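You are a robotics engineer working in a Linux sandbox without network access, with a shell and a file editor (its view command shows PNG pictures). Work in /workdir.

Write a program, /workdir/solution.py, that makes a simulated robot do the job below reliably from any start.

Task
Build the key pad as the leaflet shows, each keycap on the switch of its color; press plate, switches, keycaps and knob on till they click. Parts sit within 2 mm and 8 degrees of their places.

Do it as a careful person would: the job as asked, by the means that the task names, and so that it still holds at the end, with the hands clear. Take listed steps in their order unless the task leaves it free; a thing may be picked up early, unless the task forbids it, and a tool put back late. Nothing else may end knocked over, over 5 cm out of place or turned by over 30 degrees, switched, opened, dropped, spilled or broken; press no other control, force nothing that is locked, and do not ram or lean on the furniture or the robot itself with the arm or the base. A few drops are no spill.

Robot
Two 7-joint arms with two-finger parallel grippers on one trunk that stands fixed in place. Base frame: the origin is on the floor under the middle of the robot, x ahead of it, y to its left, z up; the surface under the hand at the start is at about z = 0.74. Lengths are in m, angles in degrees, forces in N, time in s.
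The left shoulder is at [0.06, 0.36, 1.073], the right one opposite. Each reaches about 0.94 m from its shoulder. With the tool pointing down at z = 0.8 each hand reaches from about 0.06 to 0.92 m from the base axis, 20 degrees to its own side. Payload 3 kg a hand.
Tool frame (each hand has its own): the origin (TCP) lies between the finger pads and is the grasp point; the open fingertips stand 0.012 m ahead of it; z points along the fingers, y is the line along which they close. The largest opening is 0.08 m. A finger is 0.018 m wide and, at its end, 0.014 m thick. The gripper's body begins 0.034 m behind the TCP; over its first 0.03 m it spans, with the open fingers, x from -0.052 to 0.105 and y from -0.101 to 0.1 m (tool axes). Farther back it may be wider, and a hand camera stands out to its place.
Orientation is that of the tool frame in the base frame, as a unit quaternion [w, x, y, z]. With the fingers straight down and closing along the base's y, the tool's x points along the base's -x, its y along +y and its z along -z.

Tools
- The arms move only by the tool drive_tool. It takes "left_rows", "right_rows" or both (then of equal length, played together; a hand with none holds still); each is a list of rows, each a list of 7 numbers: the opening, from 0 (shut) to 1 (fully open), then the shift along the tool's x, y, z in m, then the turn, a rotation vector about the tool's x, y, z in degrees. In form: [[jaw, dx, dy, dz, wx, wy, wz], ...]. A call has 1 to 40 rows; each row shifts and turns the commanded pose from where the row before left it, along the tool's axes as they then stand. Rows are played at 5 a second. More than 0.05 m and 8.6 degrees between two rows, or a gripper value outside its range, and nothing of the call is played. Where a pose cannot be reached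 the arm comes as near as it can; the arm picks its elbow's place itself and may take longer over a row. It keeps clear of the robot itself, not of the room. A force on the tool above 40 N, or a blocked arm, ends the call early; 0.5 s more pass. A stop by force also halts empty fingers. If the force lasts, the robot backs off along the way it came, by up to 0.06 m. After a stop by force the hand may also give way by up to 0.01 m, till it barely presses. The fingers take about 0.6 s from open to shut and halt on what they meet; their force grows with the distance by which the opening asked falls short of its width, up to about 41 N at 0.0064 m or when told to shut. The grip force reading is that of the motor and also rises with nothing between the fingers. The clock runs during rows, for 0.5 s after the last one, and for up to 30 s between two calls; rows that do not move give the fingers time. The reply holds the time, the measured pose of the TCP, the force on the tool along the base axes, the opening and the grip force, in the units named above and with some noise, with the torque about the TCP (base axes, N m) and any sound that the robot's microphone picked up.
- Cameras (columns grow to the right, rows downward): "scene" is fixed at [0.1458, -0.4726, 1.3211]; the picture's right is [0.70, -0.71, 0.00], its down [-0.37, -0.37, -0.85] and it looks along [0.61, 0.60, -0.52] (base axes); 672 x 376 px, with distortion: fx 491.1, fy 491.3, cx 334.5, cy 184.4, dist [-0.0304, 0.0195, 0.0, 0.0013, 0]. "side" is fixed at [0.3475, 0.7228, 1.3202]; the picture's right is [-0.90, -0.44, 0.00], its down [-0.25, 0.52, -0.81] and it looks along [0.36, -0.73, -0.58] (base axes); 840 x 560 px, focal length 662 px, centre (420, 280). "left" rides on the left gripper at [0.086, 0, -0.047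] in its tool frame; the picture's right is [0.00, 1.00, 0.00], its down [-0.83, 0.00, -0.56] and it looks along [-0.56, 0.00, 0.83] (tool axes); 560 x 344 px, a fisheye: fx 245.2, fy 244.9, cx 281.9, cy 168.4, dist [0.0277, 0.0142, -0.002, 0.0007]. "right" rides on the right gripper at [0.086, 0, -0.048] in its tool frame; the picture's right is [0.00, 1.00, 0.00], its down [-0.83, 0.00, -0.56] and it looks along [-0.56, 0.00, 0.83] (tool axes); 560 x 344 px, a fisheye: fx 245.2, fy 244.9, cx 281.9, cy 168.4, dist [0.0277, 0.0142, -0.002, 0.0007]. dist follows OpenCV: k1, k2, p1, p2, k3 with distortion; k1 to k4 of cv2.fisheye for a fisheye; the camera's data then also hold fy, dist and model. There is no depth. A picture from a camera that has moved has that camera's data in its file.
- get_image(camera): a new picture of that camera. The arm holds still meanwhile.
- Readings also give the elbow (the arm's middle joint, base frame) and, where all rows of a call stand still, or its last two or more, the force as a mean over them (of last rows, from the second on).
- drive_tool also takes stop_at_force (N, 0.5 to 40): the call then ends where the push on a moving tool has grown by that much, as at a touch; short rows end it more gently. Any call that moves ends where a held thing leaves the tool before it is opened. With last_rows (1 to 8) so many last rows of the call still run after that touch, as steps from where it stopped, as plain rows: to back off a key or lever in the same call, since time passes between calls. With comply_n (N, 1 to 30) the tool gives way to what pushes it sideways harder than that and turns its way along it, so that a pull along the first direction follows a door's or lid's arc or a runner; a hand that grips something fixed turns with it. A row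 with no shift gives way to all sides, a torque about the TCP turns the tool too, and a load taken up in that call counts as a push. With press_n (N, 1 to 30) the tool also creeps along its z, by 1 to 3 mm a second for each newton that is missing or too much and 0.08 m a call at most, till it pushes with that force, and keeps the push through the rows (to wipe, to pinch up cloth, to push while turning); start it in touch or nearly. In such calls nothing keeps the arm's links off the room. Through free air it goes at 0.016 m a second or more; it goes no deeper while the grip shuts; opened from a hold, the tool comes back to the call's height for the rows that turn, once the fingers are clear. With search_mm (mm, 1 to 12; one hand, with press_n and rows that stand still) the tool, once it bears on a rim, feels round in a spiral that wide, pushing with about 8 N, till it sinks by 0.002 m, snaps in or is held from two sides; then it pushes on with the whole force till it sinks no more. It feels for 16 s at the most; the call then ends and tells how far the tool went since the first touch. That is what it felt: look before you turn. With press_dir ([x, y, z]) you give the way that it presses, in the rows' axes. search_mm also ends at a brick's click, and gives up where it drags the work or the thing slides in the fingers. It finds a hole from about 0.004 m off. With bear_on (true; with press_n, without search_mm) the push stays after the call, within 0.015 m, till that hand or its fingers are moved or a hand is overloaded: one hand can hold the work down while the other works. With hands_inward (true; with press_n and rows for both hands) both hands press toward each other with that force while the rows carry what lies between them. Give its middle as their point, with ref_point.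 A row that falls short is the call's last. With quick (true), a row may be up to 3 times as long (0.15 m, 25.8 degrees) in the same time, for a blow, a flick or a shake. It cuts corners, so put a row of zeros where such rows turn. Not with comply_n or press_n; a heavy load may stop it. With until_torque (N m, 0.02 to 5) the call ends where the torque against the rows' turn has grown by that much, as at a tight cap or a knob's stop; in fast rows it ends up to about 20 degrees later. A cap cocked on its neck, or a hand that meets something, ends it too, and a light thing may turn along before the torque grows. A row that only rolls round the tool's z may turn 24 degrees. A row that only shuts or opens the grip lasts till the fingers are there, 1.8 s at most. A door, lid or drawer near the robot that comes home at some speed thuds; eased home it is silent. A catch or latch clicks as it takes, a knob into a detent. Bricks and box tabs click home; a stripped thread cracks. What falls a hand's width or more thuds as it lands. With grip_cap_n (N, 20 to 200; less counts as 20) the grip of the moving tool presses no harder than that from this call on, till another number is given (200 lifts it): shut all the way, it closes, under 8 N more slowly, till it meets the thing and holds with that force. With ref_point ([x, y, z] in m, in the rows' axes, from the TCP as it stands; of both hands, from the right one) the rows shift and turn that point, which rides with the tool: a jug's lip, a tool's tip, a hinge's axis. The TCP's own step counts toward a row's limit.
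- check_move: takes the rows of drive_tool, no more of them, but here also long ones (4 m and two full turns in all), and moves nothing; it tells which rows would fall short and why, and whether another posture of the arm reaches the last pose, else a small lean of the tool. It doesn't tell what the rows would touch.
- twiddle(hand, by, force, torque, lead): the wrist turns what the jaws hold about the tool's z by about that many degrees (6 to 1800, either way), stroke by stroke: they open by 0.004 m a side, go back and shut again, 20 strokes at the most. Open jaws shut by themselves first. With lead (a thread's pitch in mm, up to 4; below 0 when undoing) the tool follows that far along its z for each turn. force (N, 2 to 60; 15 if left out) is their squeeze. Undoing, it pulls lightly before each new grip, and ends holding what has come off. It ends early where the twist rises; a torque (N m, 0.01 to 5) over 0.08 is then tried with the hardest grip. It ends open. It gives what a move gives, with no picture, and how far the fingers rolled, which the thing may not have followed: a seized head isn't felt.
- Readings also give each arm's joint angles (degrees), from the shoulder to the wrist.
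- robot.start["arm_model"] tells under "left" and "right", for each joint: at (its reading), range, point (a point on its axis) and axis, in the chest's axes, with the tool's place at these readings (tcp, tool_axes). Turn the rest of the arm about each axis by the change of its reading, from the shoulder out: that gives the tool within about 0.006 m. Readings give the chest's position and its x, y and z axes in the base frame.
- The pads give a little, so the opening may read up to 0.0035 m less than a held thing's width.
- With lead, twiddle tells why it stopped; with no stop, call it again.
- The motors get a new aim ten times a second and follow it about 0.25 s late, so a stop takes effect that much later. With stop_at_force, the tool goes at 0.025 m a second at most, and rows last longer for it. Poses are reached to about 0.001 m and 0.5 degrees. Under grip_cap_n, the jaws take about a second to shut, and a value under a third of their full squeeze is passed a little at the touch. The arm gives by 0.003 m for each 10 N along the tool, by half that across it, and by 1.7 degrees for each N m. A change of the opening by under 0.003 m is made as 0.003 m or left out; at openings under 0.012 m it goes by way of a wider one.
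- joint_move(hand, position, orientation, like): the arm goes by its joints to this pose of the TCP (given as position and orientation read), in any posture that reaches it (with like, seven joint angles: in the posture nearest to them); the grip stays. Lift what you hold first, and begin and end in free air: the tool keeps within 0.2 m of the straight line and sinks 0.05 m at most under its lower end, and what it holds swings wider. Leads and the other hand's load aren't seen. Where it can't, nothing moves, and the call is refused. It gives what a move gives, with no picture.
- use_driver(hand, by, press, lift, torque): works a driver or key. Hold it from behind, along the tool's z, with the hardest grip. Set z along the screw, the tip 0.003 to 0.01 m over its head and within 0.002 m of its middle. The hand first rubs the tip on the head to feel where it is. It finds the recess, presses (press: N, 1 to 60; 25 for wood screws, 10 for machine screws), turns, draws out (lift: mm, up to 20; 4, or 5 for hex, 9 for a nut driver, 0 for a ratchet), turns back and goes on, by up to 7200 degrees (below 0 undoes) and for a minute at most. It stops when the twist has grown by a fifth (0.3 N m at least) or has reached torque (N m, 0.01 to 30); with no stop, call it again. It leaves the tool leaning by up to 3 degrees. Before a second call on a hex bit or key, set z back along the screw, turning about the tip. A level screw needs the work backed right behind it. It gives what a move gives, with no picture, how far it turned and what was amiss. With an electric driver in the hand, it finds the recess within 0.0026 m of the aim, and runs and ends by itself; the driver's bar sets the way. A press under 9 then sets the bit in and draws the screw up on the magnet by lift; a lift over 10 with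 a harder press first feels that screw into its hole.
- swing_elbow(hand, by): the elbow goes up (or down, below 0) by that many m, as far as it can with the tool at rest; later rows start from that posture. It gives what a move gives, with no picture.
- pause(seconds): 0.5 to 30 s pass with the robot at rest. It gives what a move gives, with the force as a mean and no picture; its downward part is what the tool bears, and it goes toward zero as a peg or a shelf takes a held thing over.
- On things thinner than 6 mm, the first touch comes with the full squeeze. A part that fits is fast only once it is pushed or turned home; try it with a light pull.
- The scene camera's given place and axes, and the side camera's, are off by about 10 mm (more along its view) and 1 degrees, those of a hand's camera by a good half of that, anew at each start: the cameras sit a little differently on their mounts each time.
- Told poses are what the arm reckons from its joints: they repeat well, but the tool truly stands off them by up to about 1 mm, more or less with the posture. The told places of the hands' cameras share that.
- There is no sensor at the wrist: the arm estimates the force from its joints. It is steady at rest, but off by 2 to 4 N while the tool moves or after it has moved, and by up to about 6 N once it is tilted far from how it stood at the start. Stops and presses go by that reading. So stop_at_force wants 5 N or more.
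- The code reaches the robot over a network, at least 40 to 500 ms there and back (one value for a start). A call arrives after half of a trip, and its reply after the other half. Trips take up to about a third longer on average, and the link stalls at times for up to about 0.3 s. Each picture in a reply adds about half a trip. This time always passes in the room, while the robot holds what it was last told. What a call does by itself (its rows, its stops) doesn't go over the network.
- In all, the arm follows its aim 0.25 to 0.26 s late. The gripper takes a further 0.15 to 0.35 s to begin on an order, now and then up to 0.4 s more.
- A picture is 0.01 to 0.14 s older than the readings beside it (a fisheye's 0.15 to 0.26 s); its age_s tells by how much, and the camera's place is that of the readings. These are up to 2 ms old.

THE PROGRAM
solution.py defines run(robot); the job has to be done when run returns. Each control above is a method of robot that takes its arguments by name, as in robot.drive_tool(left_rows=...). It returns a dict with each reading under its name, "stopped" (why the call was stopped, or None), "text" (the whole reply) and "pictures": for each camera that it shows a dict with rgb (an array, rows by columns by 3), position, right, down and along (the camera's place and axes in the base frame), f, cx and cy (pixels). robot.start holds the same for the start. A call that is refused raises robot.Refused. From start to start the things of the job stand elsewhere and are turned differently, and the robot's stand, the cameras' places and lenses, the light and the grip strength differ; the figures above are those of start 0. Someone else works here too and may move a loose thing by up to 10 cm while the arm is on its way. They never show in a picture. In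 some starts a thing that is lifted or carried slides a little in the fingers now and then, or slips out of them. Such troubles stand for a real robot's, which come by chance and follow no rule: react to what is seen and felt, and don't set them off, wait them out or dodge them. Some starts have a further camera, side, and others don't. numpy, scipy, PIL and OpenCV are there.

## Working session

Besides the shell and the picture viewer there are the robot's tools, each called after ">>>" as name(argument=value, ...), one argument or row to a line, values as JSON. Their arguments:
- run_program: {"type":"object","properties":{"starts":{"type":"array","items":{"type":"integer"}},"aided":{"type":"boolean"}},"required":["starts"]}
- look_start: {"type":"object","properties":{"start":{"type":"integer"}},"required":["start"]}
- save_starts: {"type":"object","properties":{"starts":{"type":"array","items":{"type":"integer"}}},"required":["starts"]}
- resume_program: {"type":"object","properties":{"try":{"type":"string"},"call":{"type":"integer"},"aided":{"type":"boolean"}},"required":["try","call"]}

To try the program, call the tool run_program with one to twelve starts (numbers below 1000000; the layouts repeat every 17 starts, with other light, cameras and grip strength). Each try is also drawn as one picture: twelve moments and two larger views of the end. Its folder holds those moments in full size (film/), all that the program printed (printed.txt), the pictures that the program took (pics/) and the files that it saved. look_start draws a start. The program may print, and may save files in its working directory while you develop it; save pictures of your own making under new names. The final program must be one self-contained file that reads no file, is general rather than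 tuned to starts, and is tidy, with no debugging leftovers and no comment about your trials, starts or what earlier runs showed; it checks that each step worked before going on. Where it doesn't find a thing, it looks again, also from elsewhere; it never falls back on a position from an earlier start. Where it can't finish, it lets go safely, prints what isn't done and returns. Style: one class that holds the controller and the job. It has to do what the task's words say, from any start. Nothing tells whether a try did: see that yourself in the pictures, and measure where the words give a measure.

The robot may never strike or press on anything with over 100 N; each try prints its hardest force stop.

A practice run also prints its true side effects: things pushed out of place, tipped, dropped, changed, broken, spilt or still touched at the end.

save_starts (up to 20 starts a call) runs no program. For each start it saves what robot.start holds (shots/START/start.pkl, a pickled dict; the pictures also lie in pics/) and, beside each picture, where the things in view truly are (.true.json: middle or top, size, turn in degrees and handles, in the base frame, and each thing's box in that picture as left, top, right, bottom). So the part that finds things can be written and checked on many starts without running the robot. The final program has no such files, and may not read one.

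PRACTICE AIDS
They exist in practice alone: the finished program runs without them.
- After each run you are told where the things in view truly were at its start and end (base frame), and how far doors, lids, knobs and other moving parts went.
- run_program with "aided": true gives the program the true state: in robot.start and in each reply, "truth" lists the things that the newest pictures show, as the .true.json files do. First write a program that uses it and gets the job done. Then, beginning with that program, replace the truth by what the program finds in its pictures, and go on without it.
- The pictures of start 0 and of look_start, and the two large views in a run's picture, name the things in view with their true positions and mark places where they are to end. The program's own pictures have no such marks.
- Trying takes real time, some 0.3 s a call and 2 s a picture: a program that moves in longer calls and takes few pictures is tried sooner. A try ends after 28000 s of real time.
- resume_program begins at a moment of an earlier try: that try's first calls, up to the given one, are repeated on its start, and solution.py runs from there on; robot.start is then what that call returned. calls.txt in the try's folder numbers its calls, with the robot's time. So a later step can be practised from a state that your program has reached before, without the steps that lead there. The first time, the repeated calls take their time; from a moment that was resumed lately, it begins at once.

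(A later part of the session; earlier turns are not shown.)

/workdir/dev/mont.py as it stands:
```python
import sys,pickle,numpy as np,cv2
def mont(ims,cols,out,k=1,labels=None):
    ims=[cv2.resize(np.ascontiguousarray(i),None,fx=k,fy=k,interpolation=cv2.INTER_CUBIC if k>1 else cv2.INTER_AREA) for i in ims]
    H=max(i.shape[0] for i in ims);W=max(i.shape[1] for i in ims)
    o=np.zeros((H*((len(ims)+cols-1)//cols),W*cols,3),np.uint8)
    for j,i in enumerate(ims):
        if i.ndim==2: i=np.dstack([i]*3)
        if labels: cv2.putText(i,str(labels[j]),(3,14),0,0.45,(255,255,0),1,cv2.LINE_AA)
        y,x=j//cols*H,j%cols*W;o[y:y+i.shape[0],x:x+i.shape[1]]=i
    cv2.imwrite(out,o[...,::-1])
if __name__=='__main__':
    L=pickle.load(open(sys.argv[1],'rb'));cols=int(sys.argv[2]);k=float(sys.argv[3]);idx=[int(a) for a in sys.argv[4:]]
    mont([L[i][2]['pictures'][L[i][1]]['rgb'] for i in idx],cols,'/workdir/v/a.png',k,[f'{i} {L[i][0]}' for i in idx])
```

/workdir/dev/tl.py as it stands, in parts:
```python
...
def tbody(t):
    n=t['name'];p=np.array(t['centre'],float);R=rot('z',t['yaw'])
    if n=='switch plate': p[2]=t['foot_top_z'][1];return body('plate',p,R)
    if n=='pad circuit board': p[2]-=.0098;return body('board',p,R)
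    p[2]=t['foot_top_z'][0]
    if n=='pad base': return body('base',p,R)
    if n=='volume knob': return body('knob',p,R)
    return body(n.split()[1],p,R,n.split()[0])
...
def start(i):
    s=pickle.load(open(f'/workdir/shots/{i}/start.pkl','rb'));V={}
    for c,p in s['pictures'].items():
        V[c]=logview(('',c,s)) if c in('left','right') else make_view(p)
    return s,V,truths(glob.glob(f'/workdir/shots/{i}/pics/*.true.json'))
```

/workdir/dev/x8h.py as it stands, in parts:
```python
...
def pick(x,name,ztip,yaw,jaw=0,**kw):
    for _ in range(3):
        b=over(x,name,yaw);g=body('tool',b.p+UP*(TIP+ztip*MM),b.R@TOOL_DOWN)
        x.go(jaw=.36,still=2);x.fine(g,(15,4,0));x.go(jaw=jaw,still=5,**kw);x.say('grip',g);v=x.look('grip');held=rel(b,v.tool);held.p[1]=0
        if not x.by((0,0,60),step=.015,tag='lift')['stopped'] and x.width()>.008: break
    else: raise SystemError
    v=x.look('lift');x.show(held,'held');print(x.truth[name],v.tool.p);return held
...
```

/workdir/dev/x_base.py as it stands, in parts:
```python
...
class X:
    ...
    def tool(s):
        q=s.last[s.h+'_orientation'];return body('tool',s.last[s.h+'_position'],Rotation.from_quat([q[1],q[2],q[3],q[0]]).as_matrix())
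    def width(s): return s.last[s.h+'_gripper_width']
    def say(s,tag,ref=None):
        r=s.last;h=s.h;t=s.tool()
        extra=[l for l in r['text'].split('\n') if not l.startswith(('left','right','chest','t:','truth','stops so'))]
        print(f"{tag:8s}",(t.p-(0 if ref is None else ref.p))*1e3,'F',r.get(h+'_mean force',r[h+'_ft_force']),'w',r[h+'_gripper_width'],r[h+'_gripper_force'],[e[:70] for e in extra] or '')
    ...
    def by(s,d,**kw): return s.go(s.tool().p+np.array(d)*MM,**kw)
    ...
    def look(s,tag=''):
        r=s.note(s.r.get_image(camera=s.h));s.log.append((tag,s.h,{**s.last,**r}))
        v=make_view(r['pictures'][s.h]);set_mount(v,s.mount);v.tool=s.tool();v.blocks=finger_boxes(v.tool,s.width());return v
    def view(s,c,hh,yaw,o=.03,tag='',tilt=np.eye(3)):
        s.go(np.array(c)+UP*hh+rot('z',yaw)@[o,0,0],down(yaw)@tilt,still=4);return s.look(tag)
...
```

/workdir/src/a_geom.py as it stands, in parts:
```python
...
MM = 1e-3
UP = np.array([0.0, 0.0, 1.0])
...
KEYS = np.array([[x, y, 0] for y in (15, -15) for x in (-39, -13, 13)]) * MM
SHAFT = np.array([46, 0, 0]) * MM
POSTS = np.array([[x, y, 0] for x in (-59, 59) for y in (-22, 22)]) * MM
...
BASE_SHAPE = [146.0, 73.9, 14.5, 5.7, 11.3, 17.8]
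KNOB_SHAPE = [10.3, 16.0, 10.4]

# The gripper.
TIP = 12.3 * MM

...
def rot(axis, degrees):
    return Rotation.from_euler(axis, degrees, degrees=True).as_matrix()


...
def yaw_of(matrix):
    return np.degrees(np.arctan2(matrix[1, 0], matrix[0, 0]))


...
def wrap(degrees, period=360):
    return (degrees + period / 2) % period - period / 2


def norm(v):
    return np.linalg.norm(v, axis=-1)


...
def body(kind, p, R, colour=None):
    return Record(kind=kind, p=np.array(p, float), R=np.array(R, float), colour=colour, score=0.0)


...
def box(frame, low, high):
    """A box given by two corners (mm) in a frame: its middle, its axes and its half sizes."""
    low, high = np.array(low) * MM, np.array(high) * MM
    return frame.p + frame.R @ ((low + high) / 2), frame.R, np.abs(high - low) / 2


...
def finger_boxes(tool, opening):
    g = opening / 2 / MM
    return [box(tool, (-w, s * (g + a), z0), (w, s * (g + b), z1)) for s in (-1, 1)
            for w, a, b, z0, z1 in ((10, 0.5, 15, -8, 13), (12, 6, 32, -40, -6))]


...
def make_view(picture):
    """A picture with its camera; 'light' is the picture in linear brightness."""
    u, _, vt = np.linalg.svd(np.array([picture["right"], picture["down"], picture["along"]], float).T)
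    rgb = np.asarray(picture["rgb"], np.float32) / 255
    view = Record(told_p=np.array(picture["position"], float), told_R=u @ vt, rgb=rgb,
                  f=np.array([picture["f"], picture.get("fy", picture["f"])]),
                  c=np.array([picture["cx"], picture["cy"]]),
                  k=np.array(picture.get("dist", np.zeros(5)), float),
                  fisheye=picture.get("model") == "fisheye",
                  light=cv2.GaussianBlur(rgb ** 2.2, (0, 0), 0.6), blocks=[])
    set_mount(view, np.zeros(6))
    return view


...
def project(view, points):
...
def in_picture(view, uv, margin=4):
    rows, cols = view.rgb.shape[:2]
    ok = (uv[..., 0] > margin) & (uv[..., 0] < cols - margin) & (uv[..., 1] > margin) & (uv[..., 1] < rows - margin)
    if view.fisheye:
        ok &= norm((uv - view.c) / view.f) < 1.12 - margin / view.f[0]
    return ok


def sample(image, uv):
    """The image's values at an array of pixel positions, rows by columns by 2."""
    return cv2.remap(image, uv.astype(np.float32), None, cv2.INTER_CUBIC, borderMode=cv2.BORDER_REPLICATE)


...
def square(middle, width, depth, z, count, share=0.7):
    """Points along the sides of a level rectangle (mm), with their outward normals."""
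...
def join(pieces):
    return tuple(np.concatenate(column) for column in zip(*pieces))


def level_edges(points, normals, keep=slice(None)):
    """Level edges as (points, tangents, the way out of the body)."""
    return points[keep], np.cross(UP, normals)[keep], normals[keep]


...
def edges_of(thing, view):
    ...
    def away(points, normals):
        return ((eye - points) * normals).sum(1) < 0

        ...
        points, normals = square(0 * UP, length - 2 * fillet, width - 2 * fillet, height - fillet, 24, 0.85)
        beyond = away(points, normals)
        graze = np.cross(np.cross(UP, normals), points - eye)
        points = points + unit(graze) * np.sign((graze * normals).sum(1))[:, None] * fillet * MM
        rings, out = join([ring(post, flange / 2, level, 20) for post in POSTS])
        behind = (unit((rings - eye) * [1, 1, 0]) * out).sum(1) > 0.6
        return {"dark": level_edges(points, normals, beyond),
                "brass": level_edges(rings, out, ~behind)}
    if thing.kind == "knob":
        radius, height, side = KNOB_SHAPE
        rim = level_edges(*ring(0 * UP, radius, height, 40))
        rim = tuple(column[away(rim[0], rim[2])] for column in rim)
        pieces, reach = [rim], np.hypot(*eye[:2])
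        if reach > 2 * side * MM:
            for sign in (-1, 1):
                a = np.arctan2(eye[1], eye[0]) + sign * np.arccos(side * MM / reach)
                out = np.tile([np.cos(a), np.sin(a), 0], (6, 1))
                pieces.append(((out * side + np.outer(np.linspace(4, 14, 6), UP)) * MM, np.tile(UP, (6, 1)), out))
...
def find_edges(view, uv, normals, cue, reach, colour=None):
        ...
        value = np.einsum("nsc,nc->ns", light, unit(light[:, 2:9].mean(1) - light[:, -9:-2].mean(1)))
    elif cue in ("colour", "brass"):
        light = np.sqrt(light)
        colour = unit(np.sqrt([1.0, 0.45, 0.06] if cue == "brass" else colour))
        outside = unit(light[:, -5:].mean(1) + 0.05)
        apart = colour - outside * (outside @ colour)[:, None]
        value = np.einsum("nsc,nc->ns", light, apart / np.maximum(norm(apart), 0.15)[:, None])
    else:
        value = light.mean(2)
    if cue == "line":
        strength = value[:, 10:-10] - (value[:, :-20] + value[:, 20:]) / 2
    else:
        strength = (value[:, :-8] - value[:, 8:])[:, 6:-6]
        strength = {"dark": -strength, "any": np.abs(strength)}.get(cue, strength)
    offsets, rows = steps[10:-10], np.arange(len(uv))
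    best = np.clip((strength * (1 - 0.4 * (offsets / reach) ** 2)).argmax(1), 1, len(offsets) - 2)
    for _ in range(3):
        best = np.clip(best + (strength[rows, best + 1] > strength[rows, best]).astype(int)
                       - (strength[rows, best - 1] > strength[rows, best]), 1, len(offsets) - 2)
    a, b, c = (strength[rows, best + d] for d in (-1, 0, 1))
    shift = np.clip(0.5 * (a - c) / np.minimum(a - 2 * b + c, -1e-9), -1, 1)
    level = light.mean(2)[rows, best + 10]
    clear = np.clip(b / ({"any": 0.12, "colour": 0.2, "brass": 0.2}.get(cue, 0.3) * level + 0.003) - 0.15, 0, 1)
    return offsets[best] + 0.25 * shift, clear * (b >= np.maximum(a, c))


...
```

View /workdir/v/a.png

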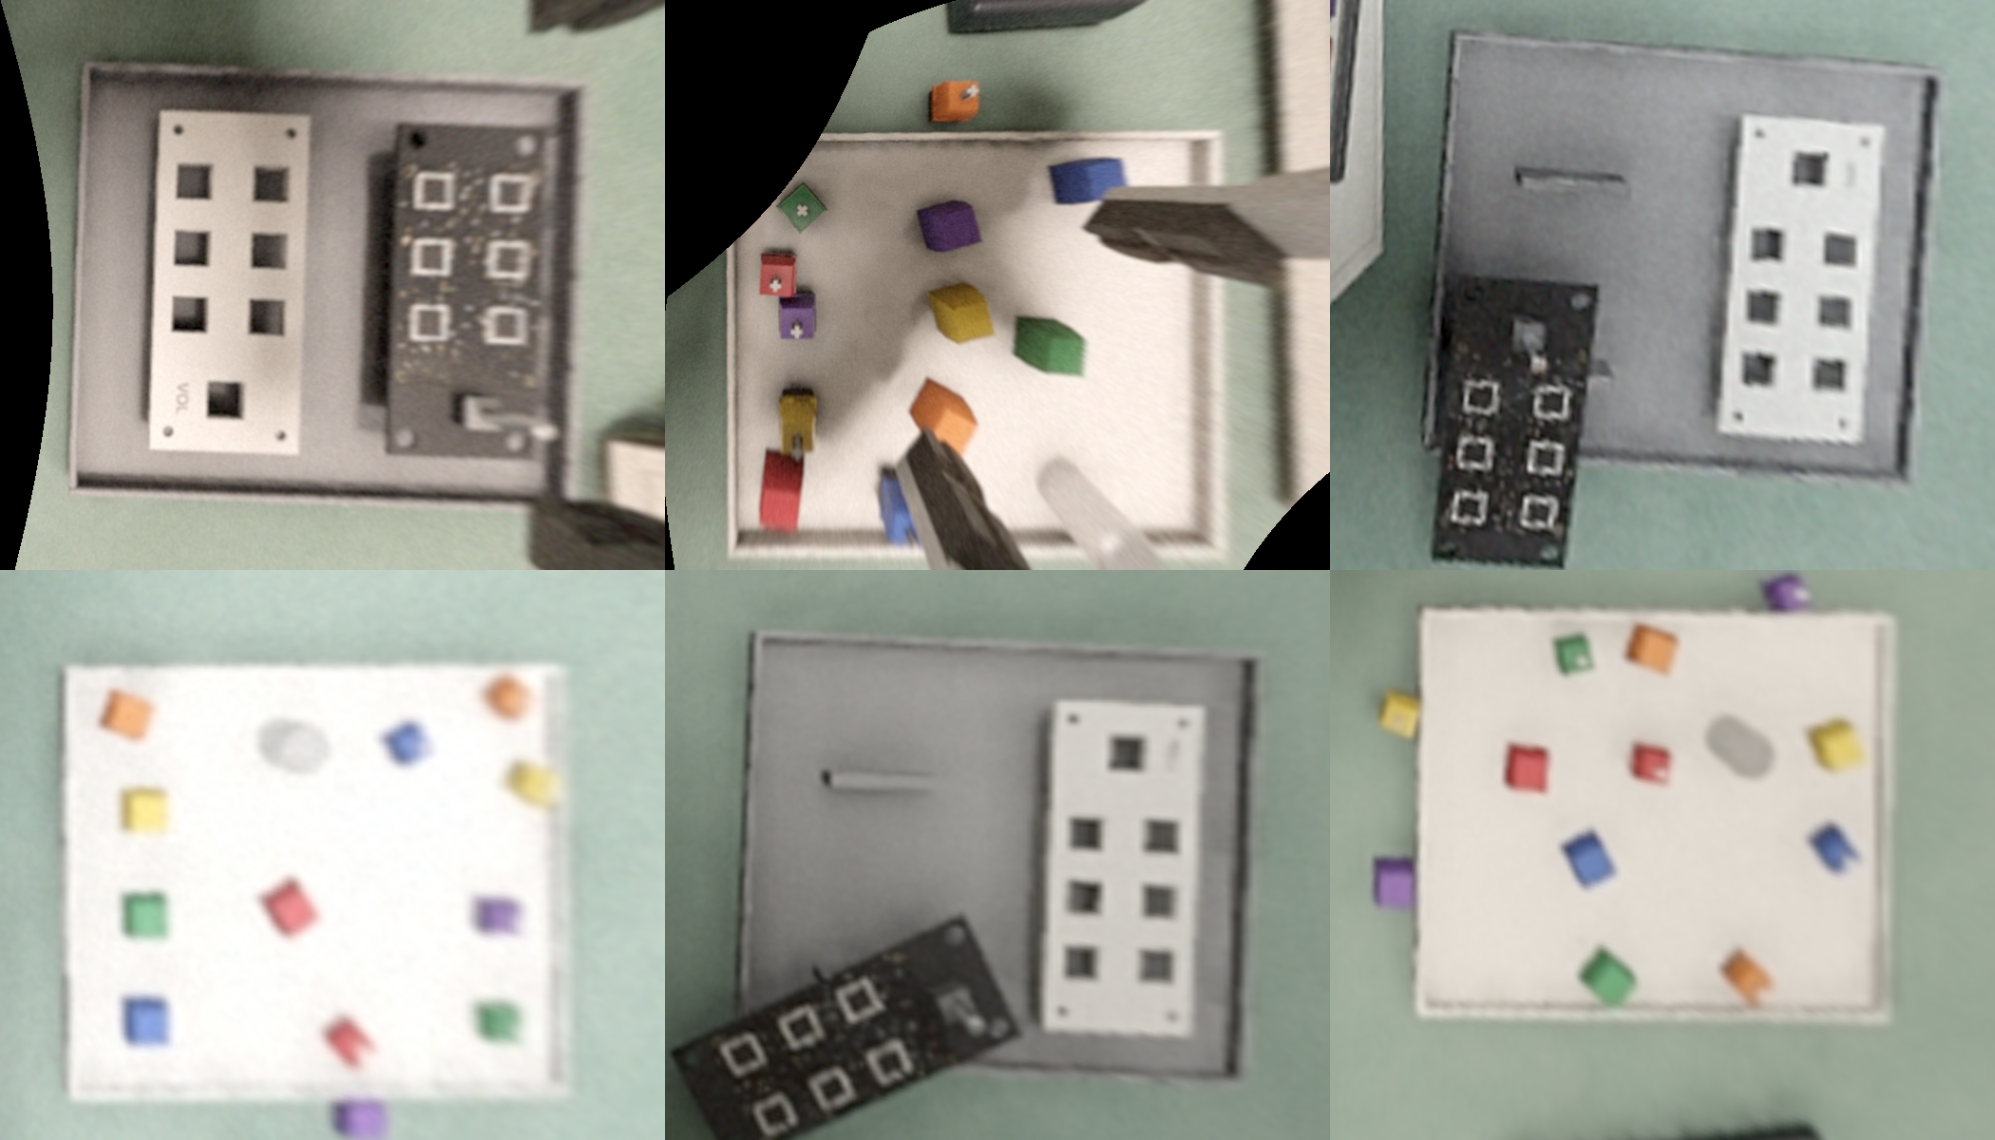

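```bash
cd /workdir; python3 - <<'E'
import re
s=open('src/a_geom.py').read()
s=s.replace('''KNOB_SHAPE = [10.3, 16.0, 10.4]
''','''KNOB_SHAPE = [10.3, 16.0, 10.4]
TRAY_SHAPE = [208.0, 178.0, 10.0]
TABLE = 0.74
''')
s=s.replace('''    if thing.kind == "knob":
        radius''','''    if thing.kind == "tray":
        points, normals = square(0 * UP, *TRAY_SHAPE, 24, 0.92)
        return {"grey": level_edges(points, normals, away(points, normals))}
    if thing.kind == "knob":
        radius''')
s=s.replace('''    else:
        value = light.mean(2)
    if cue == "line":''','''    elif cue == "grey":
        value = light[..., 0] - light[..., 1] * (light[:, -5:, 0].sum(1) / (light[:, -5:, 1].sum(1) + 1e-6))[:, None]
    else:
        value = light.mean(2)
    if cue == "line":''')
s=s.replace('{"any": 0.12, "colour"','{"any": 0.12, "grey": 0.1, "colour"')
open('src/a_geom.py','w').write(s)
E
cat > src/b_search.py <<'E'


# ---------------------------------------------------------------------------- searching the table

def feature(view, name):
    """A picture of one quality, on a scale on which steps compare across lighting."""
    if name not in view.features:
        red, green, blue = np.log(cv2.GaussianBlur(view.light, (0, 0), 0.8) + 0.01).transpose(2, 0, 1)
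        shade = np.log(view.light.mean(2) + 0.01)
        view.features.update(shade=shade, green=green - red, warm=cv2.dilate(red - blue, np.ones((3, 3))),
                             vivid=np.ptp([red, green, blue], axis=0),
                             lines=cv2.dilate(shade, np.ones((3, 3))))
    return view.features[name]


def on_leaflet(points):
    """Points of the pad (mm) where the leaflet's view from above shows them, in the leaflet's frame."""
    across, up = 100 + 0.92 * points[:, 0] / MM, 46 + 0.92 * points[:, 1] / MM
    return np.c_[across, up * np.sin(LEAFLET_LEAN), up * np.cos(LEAFLET_LEAN)] * MM


def probes_of(kind):
    """What marks a body: a list of (feature, step, points where it is higher, points where it is lower)."""
    def border(width, depth, count, gap):
        points, normals = square(0 * UP, width, depth, 0, count, 0.75)
        return points - normals * gap * MM, points + normals * gap * MM

    if kind == "plate":
        holes = np.vstack([KEYS, SHAFT])
        return [("shade", 0.7, np.vstack([holes + [13 * MM, 0, 0], holes - [13 * MM, 0, 0]]), np.vstack([holes, holes])),
                ("shade", 0.3, *border(132, 58, 3, 5))]
    if kind == "board":
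        lines, ways = join([square(key, 12, 12, 0, 1, 0) for key in KEYS])
        return [("lines", 0.6, lines, lines + ways * 7 * MM), ("shade", 0.3, *border(132, 58, 4, 6)[::-1])]
    if kind == "base":
        return [("shade", 0.6, *border(146, 74, 4, 6)[::-1]),
                ("warm", 0.7, np.tile(POSTS, (2, 1)) + 5 * MM * UP, np.vstack([POSTS * [0.7, 1, 1], POSTS * [1, 0, 1]]))]
    if kind == "tray":
        return [("green", 0.15, *border(*TRAY_SHAPE[:2], 6, 7)[::-1])]
    frame = border(140, 68, 3, 0)[0]
    return [("shade", 0.7, on_leaflet(border(140, 68, 3, 9)[1]), on_leaflet(frame)),
            ("vivid", 0.6, on_leaflet(KEYS), on_leaflet(KEYS * [0, 1, 0] + [36 * MM, 0, 0])),
            ("vivid", 0.6, on_leaflet(KEYS), on_leaflet(KEYS * [1, 0, 0]))]


def search(kind, view, middle, span, cell, count=1):
    """The best matches of a level body within 'span' of a point, which also gives its height."""
    probes = probes_of(kind)
    pad = int(max(norm(np.vstack([probe[2:] for probe in probes for probe in [probe]][0]).reshape(-1, 3)).max(),
                  max(norm(points).max() for probe in probes for points in probe[2:])) / cell) + 2
    nx, ny = (2 * np.array(span) / cell).astype(int) + 1
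    corner = np.array(middle) - [*span, 0]
    grid = np.dstack([*np.meshgrid(np.arange(-pad, nx + pad), np.arange(-pad, ny + pad), indexing="ij"),
                      np.zeros((nx + 2 * pad, ny + 2 * pad))]) * cell + corner
    maps = {}

    def shifted(name, point):
        level = round(point[2] / (2 * MM))
        if (name, level) not in maps:
            uv = project(view, grid + level * 2 * MM * UP)
            maps[name, level] = np.where(in_picture(view, uv), sample(feature(view, name), uv), np.nan)
        i, j = np.round(point[:2] / cell).astype(int) + pad
        return maps[name, level][i:i + nx, j:j + ny]

    best, yaws = np.full((nx, ny), -1.0), np.zeros((nx, ny))
    for yaw in range(0, 180 if kind in ("base", "tray") else 360, 4):
        R, score = rot("z", yaw), 1.0
        for name, step, highs, lows in probes:
            total = sum(np.fmax(np.minimum(shifted(name, a) - shifted(name, b), step), -0.2 * step)
                        for a, b in zip(highs @ R.T, lows @ R.T))
            score = score * np.maximum(total / (step * len(highs)), 0)
        yaws[score > best], best = yaw, np.maximum(best, score)
    found = []
    for _ in range(count):
        i, j = np.unravel_index(cv2.GaussianBlur(best, (0, 0), 0.8).argmax(), best.shape)
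        found.append(body(kind, corner + [i * cell, j * cell, 0], rot("z", yaws[i, j])))
        found[-1].score = best[i, j] ** (1 / len(probes))
        cv2.circle(best, (int(j), int(i)), int((0.12 if kind == "tray" else 0.04) / cell), 0, -1)
    return found
E
python3 - <<'E'
s=open('/workdir/src/b_search.py').read()
s=s.replace('''    pad = int(max(norm(np.vstack([probe[2:] for probe in probes for probe in [probe]][0]).reshape(-1, 3)).max(),
                  max(norm(points).max() for probe in probes for points in probe[2:])) / cell) + 2
''','''    pad = int(max(norm(points).max() for probe in probes for points in probe[2:]) / cell) + 2
''')
open('/workdir/src/b_search.py','w').write(s)
s=open('/workdir/src/a_geom.py').read()
s=s.replace('blocks=[])','blocks=[], features={})').replace('TABLE = 0.74\n','TABLE = 0.74\nLEAFLET_LEAN = np.radians(30)\n')
open('/workdir/src/a_geom.py','w').write(s)
E
cat > dev/t_search.py <<'E'
from tl import *
N={'base':'pad base','board':'pad circuit board','plate':'switch plate'}
for i in map(int,sys.argv[1:]):
    s,V,T=start(i);out=f'{i:2d} '
    for kind,z in (('base',.753),('board',.755),('plate',.759)):
        t=tbody(T[N[kind]]);out+=f'| {kind}'
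        for c in ('left','right'):
            t0=time.time();a,b=search(kind,V[c],(.68,0,z),(.25,.6),.003,2)
            out+=' %.2f(%.2f) %3.0fmm %4.0f'%(a.score,b.score,norm((a.p-t.p)[:2])*1e3,wrap(yaw_of(a.R)-yaw_of(t.R),180 if kind=='base' else 360))
    print(out,'%.1fs'%(time.time()-t0),flush=True)
E
cd dev; (python3 t_search.py 0 1 2 3 4 5 6 7 8 > /tmp/a.txt &  python3 t_search.py 9 10 11 12 13 14 15 16 > /tmp/b.txt; wait); cat /tmp/a.txt /tmp/b.txt
```

```text
 0 | base 0.93(0.54)   6mm   -4 1.00(0.54)  13mm    0| board 0.83(0.54)   6mm   -3 0.69(0.55)   7mm   -3| plate 1.00(0.74)   5mm   -3 1.00(0.64)  10mm   -3 0.3s
 1 | base 1.00(0.61)   7mm   -6 0.94(0.50)   5mm    2| board 0.51(0.47) 144mm  -46 0.89(0.59)  11mm   -2| plate 1.00(0.73)  17mm   -2 1.00(0.83)   9mm   -2 0.3s
 2 | base 0.89(0.48)   4mm    2 0.97(0.54)  24mm   -2| board 0.88(0.56)   9mm    3 0.64(0.51)  31mm   -1| plate 1.00(0.68)   9mm   -1 0.59(0.59) 320mm   79 0.3s
 3 | base 0.97(0.51)   7mm   -1 1.00(0.53)  10mm   -1| board 0.81(0.52)   4mm   -8 0.58(0.50)  20mm    8| plate 1.00(0.77)   3mm   -4 1.00(0.70)  17mm   -4 0.3s
 4 | base 1.00(0.47)   5mm   -4 0.59(0.57)   1mm    4| board 0.57(0.48)   3mm    7 0.91(0.58)   5mm   -1| plate 1.00(0.67)   4mm   -5 1.00(0.70)   5mm   -5 0.3s
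 5 | base 0.98(0.55)  13mm   -1 0.81(0.59)  14mm   -1| board 0.70(0.49)  13mm    0 0.82(0.54)  10mm    0| plate 1.00(0.75)   9mm   -6 1.00(0.80)  12mm   -2 0.3s
 6 | base 0.91(0.53)  10mm    2 0.96(0.52)   8mm    2| board 0.54(0.48)  19mm   -3 0.87(0.57)   5mm    1| plate 0.98(0.73)  16mm   -1 1.00(0.74)   3mm   -5 0.3s
 7 | base 1.00(0.60)  11mm   -3 0.75(0.42)   8mm   -3| board 0.45(0.43) 337mm   74 0.87(0.61)   5mm   -2| plate 1.00(0.69)  14mm   -6 1.00(0.61)   4mm   -2 0.3s
 8 | base 1.00(0.53)   4mm   -2 0.96(0.60)  17mm    2| board 0.44(0.42) 174mm  -10 0.96(0.55)   8mm   -6| plate 0.89(0.58)   9mm    2 1.00(0.71)  11mm   -2 0.3s
 9 | base 1.00(0.50)  11mm    2 0.97(0.64)  14mm   -2| board 0.50(0.48)  68mm    1 0.93(0.53)  10mm    1| plate 1.00(0.68)  15mm   -1 1.00(0.70)  10mm   -1 0.3s
10 | base 1.00(0.57)   1mm   -4 0.99(0.56)   3mm    0| board 0.55(0.50)  21mm   -9 0.80(0.48)   6mm   -1| plate 1.00(0.64)   3mm   -2 1.00(0.74)   9mm   -2 0.3s
11 | base 1.00(0.50)   7mm   -4 0.98(0.49)  16mm    0| board 0.69(0.56)   8mm    2 0.89(0.55)  15mm   -2| plate 1.00(0.81)   9mm   -2 1.00(0.75)  17mm   -6 0.3s
12 | base 0.97(0.49)   1mm    0 0.98(0.49)   9mm    0| board 0.72(0.63)  14mm   -4 0.90(0.63)   3mm   -4| plate 1.00(0.77)  14mm   -2 1.00(0.73)   1mm   -6 0.3s
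13 | base 1.00(0.52)  10mm   -3 0.91(0.51)   4mm    1| board 0.53(0.46)  35mm  -41 0.91(0.49)   3mm   -1| plate 0.99(0.61)   5mm   -3 1.00(0.69)   2mm   -7 0.3s
14 | base 0.99(0.47)   7mm   -1 0.95(0.56)   6mm   -1| board 0.80(0.53)  17mm -180 0.90(0.56)   4mm   -4| plate 1.00(0.68)   9mm   -2 1.00(0.70)   5mm   -6 0.3s
15 | base 0.98(0.65)   9mm   -1 0.93(0.58)  18mm   -1| board 0.74(0.57)  14mm    2 0.60(0.53)  18mm   -2| plate 0.99(0.86)  10mm   -2 0.89(0.62)  15mm   -6 0.3s
16 | base 0.95(0.54)  25mm   -4 0.95(0.51)   8mm    0| board 0.47(0.44) 351mm  -18 0.94(0.65)   5mm   -2| plate 0.89(0.64)  33mm    1 1.00(0.63)   5mm   -3 0.3s
```

```bash
cd /workdir; python3 - <<'E'
s=open('/workdir/src/b_search.py').read()
s=s.replace('''            total = sum(np.fmax(np.minimum(shifted(name, a) - shifted(name, b), step), -0.2 * step)
                        for a, b in zip(highs @ R.T, lows @ R.T))
            score = score * np.maximum(total / (step * len(highs)), 0)''','''            total = sum(np.fmax(np.tanh((shifted(name, a) - shifted(name, b)) / step), -0.2)
                        for a, b in zip(highs @ R.T, lows @ R.T))
            score = score * np.maximum(total / len(highs), 0)''')
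open('/workdir/src/b_search.py','w').write(s)
E
cat > dev/t_search2.py <<'E'
from tl import *
for i in map(int,sys.argv[1:]):
    s,V,T=start(i);out=f'{i:2d} '
    for c in V:
        t0=time.time();a,b=search('leaflet',V[c],(.68,0,.74),(.4,.55),.003,2)
        out+='| %s %.2f(%.2f) %4.0f %4.0f %4.0f '%(c[:2],a.score,b.score,*a.p[:2]*1e3,wrap(yaw_of(a.R)))
    for c in ('left','right'):
        out+='|| '+' '.join('%.2f %4.0f %4.0f %3.0f;'%(a.score,*a.p[:2]*1e3,wrap(yaw_of(a.R),180)) for a in search('tray',V[c],(.68,0,.748),(.25,.6),.003,3))
    print(out,flush=True)
E
cd dev; for t in t_search t_search2; do (python3 $t.py 0 1 2 3 4 5 6 7 8 > /tmp/a.txt &  python3 $t.py 9 10 11 12 13 14 15 16 > /tmp/b.txt; wait); cat /tmp/a.txt /tmp/b.txt; done
```

```text
 0 | base 0.86(0.50)   6mm    0 0.95(0.49)  13mm    0| board 0.79(0.51)   6mm   -3 0.63(0.50)   7mm   -3| plate 1.00(0.69)   5mm    1 0.98(0.57)  10mm    1 0.3s
 1 | base 0.96(0.54)   7mm   -2 0.89(0.48)   5mm    2| board 0.45(0.43) 144mm  -46 0.87(0.54)  11mm   -2| plate 0.94(0.66)  17mm   -2 1.00(0.78)   9mm    2 0.3s
 2 | base 0.82(0.46)   4mm    2 0.83(0.51)  21mm    2| board 0.86(0.53)   9mm    3 0.59(0.45)  31mm   -1| plate 1.00(0.65)   9mm    3 0.55(0.53) 277mm -109 0.3s
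 3 | base 0.91(0.47)   7mm   -1 0.95(0.47)  10mm   -1| board 0.75(0.48)   4mm   -8 0.54(0.43)  23mm    0| plate 1.00(0.72)   3mm    0 0.97(0.64)  17mm    0 0.2s
 4 | base 0.97(0.44)   5mm    0 0.55(0.53)   1mm    4| board 0.52(0.45)   3mm    7 0.89(0.55)   5mm   -1| plate 0.99(0.60)   4mm   -1 0.98(0.67)   5mm   -5 0.2s
 5 | base 0.92(0.50)  13mm   -1 0.76(0.53)  14mm   -1| board 0.66(0.45)  13mm    0 0.75(0.50)  10mm    0| plate 0.98(0.69)   9mm   -2 0.99(0.74)  12mm   -2 0.3s
 6 | base 0.82(0.49)  10mm    2 0.88(0.50)   8mm    2| board 0.50(0.44)  19mm   -3 0.83(0.54)   5mm    1| plate 0.88(0.66)  16mm   -1 1.00(0.65)   3mm   -1 0.3s
 7 | base 0.97(0.50)  11mm   -3 0.68(0.39)   8mm   -3| board 0.40(0.40) 311mm   70 0.85(0.57)   5mm   -2| plate 0.98(0.64)  14mm   -2 1.00(0.58)   4mm    2 0.2s
 8 | base 0.97(0.49)   4mm   -2 0.89(0.55)  17mm    2| board 0.41(0.42) 174mm  -10 0.93(0.52)   8mm   -6| plate 0.89(0.54)   9mm    2 1.00(0.67)  11mm   -2 0.2s
 9 | base 0.92(0.43)  15mm    2 0.92(0.59)  14mm   -2| board 0.45(0.43) 299mm -111 0.91(0.51)  10mm    1| plate 0.93(0.61)  15mm   -1 1.00(0.67)  10mm   -1 0.3s
10 | base 0.95(0.53)   1mm   -4 0.92(0.54)   3mm    0| board 0.50(0.46)  21mm   -9 0.76(0.46)   6mm   -1| plate 0.94(0.57)   3mm   -2 1.00(0.73)   6mm   -2 0.3s
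11 | base 0.94(0.43)   7mm   -4 0.92(0.44)  16mm    0| board 0.64(0.52)   8mm    2 0.86(0.52)  15mm   -2| plate 1.00(0.78)   9mm   -2 0.99(0.71)  17mm   -2 0.3s
12 | base 0.88(0.47)   4mm    0 0.95(0.44)   9mm    4| board 0.64(0.46)  10mm   -4 0.88(0.60)   3mm   -4| plate 0.94(0.71)  14mm   -2 1.00(0.68)   1mm   -2 0.3s
13 | base 0.95(0.45)  10mm    1 0.81(0.45)   4mm    1| board 0.49(0.41)  35mm  -41 0.85(0.46)   3mm   -1| plate 0.92(0.57)   5mm   -3 0.99(0.60)   2mm    1 0.3s
14 | base 0.90(0.43)   5mm   -1 0.89(0.51)   6mm   -1| board 0.76(0.52)  17mm -180 0.86(0.52)   4mm    0| plate 0.99(0.63)  10mm    2 1.00(0.66)   5mm    2 0.3s
15 | base 0.91(0.59)   9mm   -1 0.89(0.54)  18mm   -1| board 0.69(0.53)  13mm    6 0.56(0.47)  18mm   -2| plate 0.98(0.79)  10mm   -2 0.88(0.60)  15mm   -2 0.3s
16 | base 0.87(0.49)  25mm    0 0.89(0.46)   8mm    0| board 0.44(0.41) 348mm  -22 0.92(0.62)   5mm   -2| plate 0.84(0.58)  33mm    1 1.00(0.60)   5mm   -3 0.3s
 0 | sc 0.97(0.52)  826  149  -92 | ri 0.85(0.47)  844  149  -92 | le 0.84(0.49)  847  152  -92 | si 0.95(0.53)  838  167  -92 || 0.96  682  312 -12; 0.84  691  -93   0; 0.42  928  276 -88;|| 0.95  685 -102   0; 0.73  685  306 -20; 0.47  928    6  -4;
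 1 | sc 0.93(0.51)  574 -109   88 | ri 0.91(0.57)  571 -112   88 | le 0.49(0.38)  583 -124   92 | si 0.98(0.57)  571 -115   88 || 0.88  712   90   0; 0.74  709 -339  -4; 0.41  490  -15 -88;|| 0.92  706   96   0; 0.90  700 -318   0; 0.37  763  -15  84;
 2 | sc 0.38(0.37)  826  128 -176 | ri 0.88(0.44)  856   77  -88 | le 0.82(0.52)  862   59  -88 | si 0.97(0.56)  859   65  -88 || 0.92  694  330   0; 0.84  697  -90   0; 0.45  928  183 -84;|| 0.73  694  -84   0; 0.41  901  -54   4; 0.36  619   93  60;
 3 | sc 0.41(0.39)  685  107   48 | ri 0.88(0.47)  850   32  -84 | le 0.71(0.48)  838   26  -88 | si 0.95(0.54)  829   38  -88 || 0.93  697  315  -4; 0.80  688  -93   0; 0.53  910  150 -88;|| 0.74  703  -96   0; 0.72  712  312  -4; 0.52  928  -81 -88;
 4 | sc 0.68(0.58)  457 -160   88 | ri 0.68(0.38)  499 -142   88 | le 0.35(0.37)  757 -292  132 | si 0.98(0.56)  484 -142   88 || 0.90  661   -3   0; 0.64  658 -402  -4; 0.43  667 -279  -8;|| 0.92  661 -408   0; 0.78  664    0   0; 0.36  661 -156  84;
 5 | sc 0.95(0.49)  505 -100   88 | ri 0.71(0.44)  493 -100   88 | le 0.64(0.41)  496 -109   88 | si 0.98(0.48)  484  -91   88 || 0.87  655  153   0; 0.74  649 -267   0; 0.38  577 -108  12;|| 0.85  649 -261   0; 0.83  649  156   0; 0.42  679  -24 -80;
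 6 | sc 0.93(0.54)  583  -79   88 | ri 0.45(0.36)  556  -82   88 | le 0.41(0.40)  664   71 -100 | si 0.92(0.50)  553  -82   88 || 0.74  709   93   0; 0.50  733 -336 -84; 0.49  469   33  88;|| 0.98  709 -324   8; 0.91  706   87   0; 0.39  742  -45 -68;
 7 | sc 0.97(0.63)  526 -193   92 | ri 0.34(0.34)  733 -115   68 | le 0.78(0.40)  553 -172   88 | si 0.96(0.57)  535 -199   92 || 0.95  706   45   0; 0.68  712 -351   0; 0.42  745  -90  56;|| 0.87  706 -363   0; 0.87  706   51   0; 0.40  694  -78 -36;
 8 | sc 0.97(0.54)  487 -157   92 | ri 0.89(0.44)  502 -184   92 | le 0.40(0.39)  700 -289   76 | si 0.97(0.47)  493 -178   92 || 0.95  664   45   0; 0.40  682 -363 -88; 0.39  700 -102  56;|| 0.97  649 -363   4; 0.96  652   24   0; 0.38  697 -102 -68;
 9 | sc 0.97(0.61)  589 -142   92 | ri 0.62(0.43)  568 -133   92 | le 0.72(0.38)  577 -136   92 | si 0.97(0.48)  580 -142   92 || 0.91  706    0   0; 0.80  709 -399   0; 0.37  583   -6   4;|| 0.89  703 -411   0; 0.91  697   -6   0; 0.40  637 -204   0;
10 | sc 0.96(0.58)  589  -64   88 | ri 0.56(0.41)  571  -40   88 | le 0.52(0.37)  571  -58   88 | si 0.98(0.56)  583  -52   88 || 0.89  712   87   0; 0.65  709 -306  -4; 0.43  487   54  88;|| 0.85  712 -312  -4; 0.77  712   96   0; 0.38  742  -36  56;
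11 | sc 0.95(0.47)  592  -88   92 | ri 0.46(0.37)  568  -88   92 | le 0.45(0.40)  436   11  -84 | si 0.98(0.63)  568  -97   96 || 0.94  706   90  -4; 0.90  706 -303   0; 0.55  478 -222   0;|| 0.96  697 -303   0; 0.92  697   93  -4; 0.37  745  -72  28;
12 | sc 0.90(0.51)  550  -91   92 | ri 0.88(0.50)  553  -88   92 | le 0.41(0.43)  979  107  -16 | si 0.88(0.52)  559  -97   88 || 0.89  715   93   0; 0.80  718 -312   0; 0.59  463   24   0;|| 0.92  709 -306   0; 0.89  703   99   0; 0.41  730  -54 -80;
13 | sc 0.95(0.50)  520 -217   92 | ri 0.83(0.48)  541 -199   88 | le 0.37(0.36)  955   56  -20 | si 0.98(0.66)  523 -193   88 || 0.80  706   -6   0; 0.48  712 -411   0; 0.42  454  -93  88;|| 0.84  709 -417   0; 0.84  712   -3   0; 0.37  724 -162  88;
14 | sc 0.95(0.51)  535 -151   92 | ri 0.78(0.40)  502 -148   88 | le 0.53(0.40)  505 -169   88 | si 0.97(0.52)  505 -154   88 || 0.86  658   84   0; 0.77  658 -321   0; 0.43  544 -156   4;|| 0.97  655 -315   0; 0.70  658   99   0; 0.43  541 -114   4;
15 | sc 0.65(0.40)  835   83  -92 | ri 0.54(0.48)  913   98   80 | le 0.73(0.49)  856   71  -92 | si 0.99(0.51)  841   62  -92 || 0.93  694  324   0; 0.78  694  -87   0; 0.53  928  195  88;|| 0.88  688 -108   0; 0.73  688  294   0; 0.57  922  -69  -4;
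16 | sc 0.92(0.46)  484 -166   92 | ri 0.77(0.46)  493 -166   92 | le 0.64(0.38)  496 -148   88 | si 0.98(0.58)  493 -184   92 || 0.89  655   54   0; 0.45  649 -330  -4; 0.35  787  510   0;|| 0.86  661 -372  -4; 0.79  655   42   4; 0.39  679  -81 -88;
```

```bash
cd /workdir; cat > dev/t_hand.py <<'E'
from tl import *
def drawbox(im,v,b,k,col):
    m,R,h=b;C=np.array([[x,y,z] for x in(-1,1) for y in(-1,1) for z in(-1,1)]);uv=(project(v,m+(C*h)@R.T)*k).astype(int)
    for i in range(8):
        for j in range(i):
            if (C[i]!=C[j]).sum()==1: cv2.line(im,tuple(uv[i].tolist()),tuple(uv[j].tolist()),col,1,cv2.LINE_AA)
HB=[((-32,-101,-34),(32,101,-105)),((60,-20,-34),(106,20,-85)),((-48,-48,-105),(48,48,-165))]
ims=[]
for i,c,h in [(3,'scene','left'),(0,'scene','right'),(8,'scene','left'),(0,'side','left'),(5,'side','left'),(7,'side','left'),(2,'side','right'),(3,'side','left')]:
    s,V,T=start(i);v=V[c];k=2;im=cv2.resize((v.rgb*255).astype(np.uint8),None,fx=k,fy=k,interpolation=cv2.INTER_CUBIC);t=V[h].tool
    for b in [box(t,*q) for q in HB]+finger_boxes(t,.08): drawbox(im,v,b,k,(255,0,255))
    for p,r in ((np.array(s['arm_model'][h]['point'][4])+[0,0,1.073],.06),):
        u=project(v,p)*k;cv2.circle(im,tuple(u.astype(int).tolist()),int(r*v.f[0]*k/((p-v.p)@v.R[:,2])),(0,255,255),1)
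    u=(project(v,t.p+UP*.1)*k).astype(int);S=330;im=np.pad(im,((S,S),(S,S),(0,0)));u=np.clip(u,0,[im.shape[1]-2*S,im.shape[0]-2*S]);ims.append(im[u[1]:u[1]+2*S,u[0]:u[0]+2*S])
mont(ims,4,'/workdir/v/a.png',.75)
E
cd dev; python3 t_hand.py
```

```text
(no output)
```

View /workdir/v/a.png

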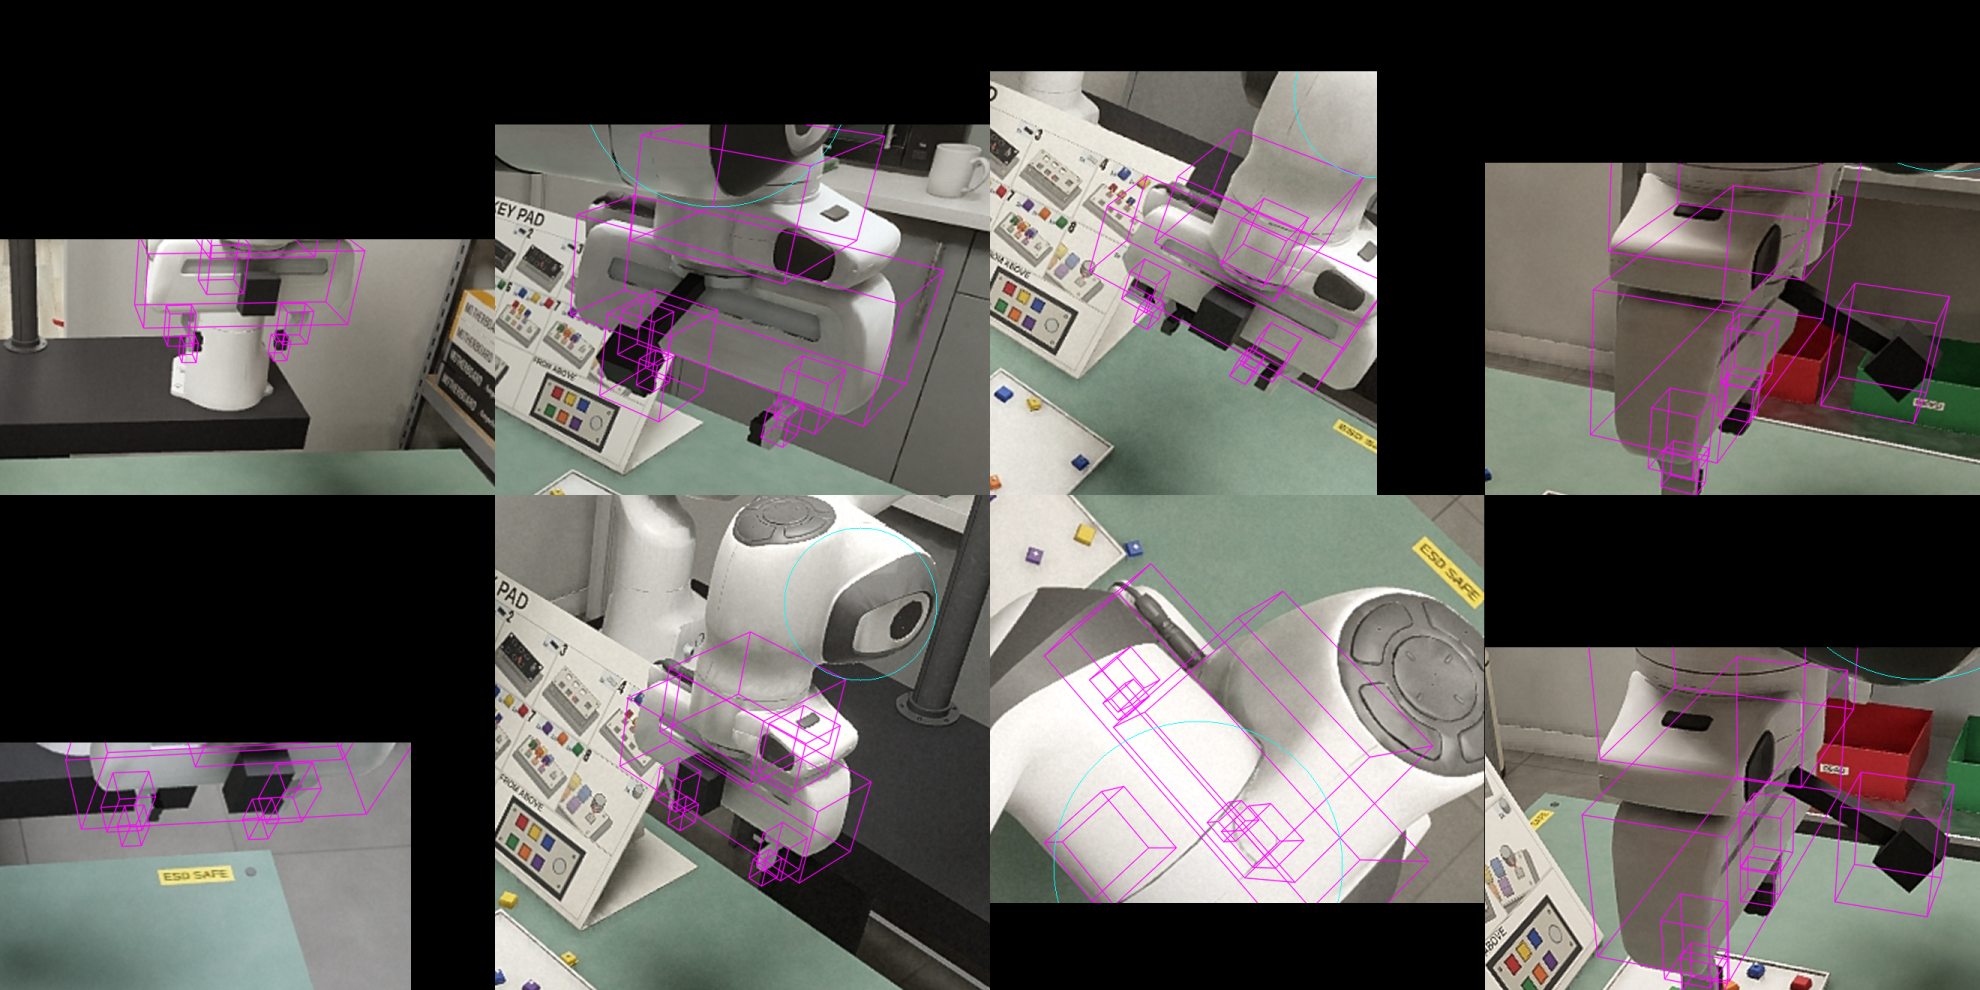

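```bash
cd /workdir; cat > dev/x17.py <<'E'
def carry(x,name,ztip,n):
    for rep in range(n):
        held=pick(x,name,ztip,-90);x.by((0,0,-35),step=.015);x.say('low');lost=False
        for k,d in enumerate([(-30,30,0),(30,-30,0),(0,0,30),(0,0,-30)]*2):
            r=x.by(d,step=.015,still=3);v=x.look(f'{name} {k}');t=x.truth[name]
            print(k,r['t'],(np.array(t['centre'])-v.tool.p)@v.tool.R*1e3,t['tilt'],t['yaw'],x.width(),r['stopped'])
            if r['stopped']: lost=True;break
        if lost:
            if x.truth[name]['tilt']>5: return
            continue
        x.by((0,0,-24),step=.01);x.go(jaw=.4,still=3);x.by((0,0,40))
def go(x):
    x.r.drive_tool(right_rows=[[1,.01,-.02,0,0,0,0]]*9)
    carry(x,'purple keycap',1.3,2);carry(x,'green switch',2,2);carry(x,'yellow keycap',1.3,2)
E
cat src/a_geom.py dev/x_base.py dev/x8h.py dev/x17.py > solution.py
```

```text
(no output)
```

>>> run_program(
  starts=[3],
  aided=true,
)

```text
start 3: the program crashed; ended at 41 s after 27 calls; force stops 1, the hardest at 63 N; side effects: pad key purple is still touched; picture: runs/020_start3/film.png
truly, at the start (base frame, m): pad base middle [0.72, 0.118, 0.754], turned -87.0 degrees; pad circuit board middle [0.746, 0.308, 0.768], turned -92.0 degrees; switch plate middle [0.651, 0.312, 0.757], turned -92.0 degrees; red switch middle [0.607, -0.064, 0.752], turned 87.0 degrees; yellow switch middle [0.615, -0.125, 0.752], turned -90.0 degrees; blue switch middle [0.658, -0.161, 0.752], turned -8.0 degrees; green switch middle [0.646, -0.045, 0.752], turned -38.0 degrees; orange switch middle [0.684, 0.009, 0.748], turned 90.0 degrees; purple switch middle [0.615, -0.081, 0.752], turned -90.0 degrees; red keycap middle [0.608, -0.156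, 0.749], turned -7.0 degrees; yellow keycap middle [0.685, -0.082, 0.749], turned 14.0 degrees; blue keycap middle [0.739, -0.026, 0.749], turned 11.0 degrees; green keycap middle [0.722, -0.096, 0.749], turned 85.0 degrees; orange keycap middle [0.677, -0.126, 0.749], turned -29.0 degrees; purple keycap middle [0.68, -0.045, 0.749], turned -165.0 degrees; volume knob middle [0.733, -0.162, 0.752], turned 115.0 degrees
truly, at the end (base frame, m): pad base middle [0.72, 0.118, 0.754], turned -87.0 degrees; pad circuit board middle [0.746, 0.308, 0.768], turned -92.0 degrees; switch plate middle [0.651, 0.312, 0.757], turned -92.0 degrees; red switch middle [0.607, -0.064, 0.752], turned 87.0 degrees; yellow switch middle [0.615, -0.125, 0.752], turned -90.0 degrees; blue switch middle [0.658, -0.161, 0.752], turned -8.0 degrees; green switch middle [0.668, -0.049, 0.751], turned -176.0 degrees; orange switch middle [0.684, 0.009, 0.748], turned 90.0 degrees; purple switch middle [0.615, -0.081, 0.752], turned -90.0 degrees; red keycap middle [0.608, -0.156, 0.749], turned -7.0 degrees; yellow keycap middle [0.685, -0.082, 0.749], turned 14.0 degrees; blue keycap middle [0.739, -0.026, 0.749], turned 11.0 degrees; green keycap middle [0.722, -0.096, 0.749], turned 85.0 degrees; orange keycap middle [0.677, -0.126, 0.749], turned -29.0 degrees; purple keycap middle [0.686, -0.042, 0.749], turned -156.0 degrees; volume knob middle [0.733, -0.162, 0.752], turned 115.0 degrees
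    keycap [680.4  -45.35 744.  ] yaw -163.49 tilt 0.01 score 0.66
  miss [ 1.9  -1.15  9.3 ] [-0.16 -0.02  0.  ]
grip     [-0.5  -2.95  8.1 ] F [-4.35, -2.28, 22.69] w 0.0 30.8 
lift     [679.5 -44.7 811.4] F [-0.9, 0.4, -2.3] w 0.0 32.1 
    keycap [681.86 -43.44 744.  ] yaw -164.37 tilt 0.01 score 0.81
  miss [ 2.84 -1.46 14.  ] [-0.66  0.07 -0.27]
OVER     [688.9 -41.4 766.8] F [-1.12, 3.02, 32.95] w 0.0 0.1 ['stopped in row 2 (left hand): the force on the tool passed its limit a']
Traceback (most recent call last):
  File "solution.py", line 421, in run
    try: go(x)
         ~~^^^
  File "solution.py", line 457, in go
    carry(x,'purple keycap',1.3,2);carry(x,'green switch',2,2);carry(x,'yellow keycap',1.3,2)
    ~~~~~^^^^^^^^^^^^^^^^^^^^^^^^^
  File "solution.py", line 446, in carry
    held=pick(x,name,ztip,-90);x.by((0,0,-35),step=.015);x.say('low');lost=False
  File "solution.py", line 435, in pick
    x.go(jaw=.36,still=2);x.fine(g,(15,4,0));x.go(jaw=jaw,still=5,**kw);x.say('grip',g);v=x.look('grip');held=rel(b,v.tool);held.p[1]=0
                                             ~~~~^^^^^^^^^^^^^^^^^^^^^^
  File "solution.py", line 391, in go
    r=s.drive([[*((R0@turn(w*i/n)).T@d/n),*(np.degrees(w)/n)] for i in range(n)]+[[0]*6]*still,**kw)
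  File "solution.py", line 384, in drive
    if r['stopped'] and 'limit' in r['stopped']: s.say('OVER');raise SystemError(r['stopped'])
                                                               ^^^^^^^^^^^^^^^^^^^^^^^^^^^^^^^
SystemError: stopped in row 2 (left hand): the force on the tool passed its limit at 63 N (the readings are from after the stop); the commanded pose is now the measured one
```

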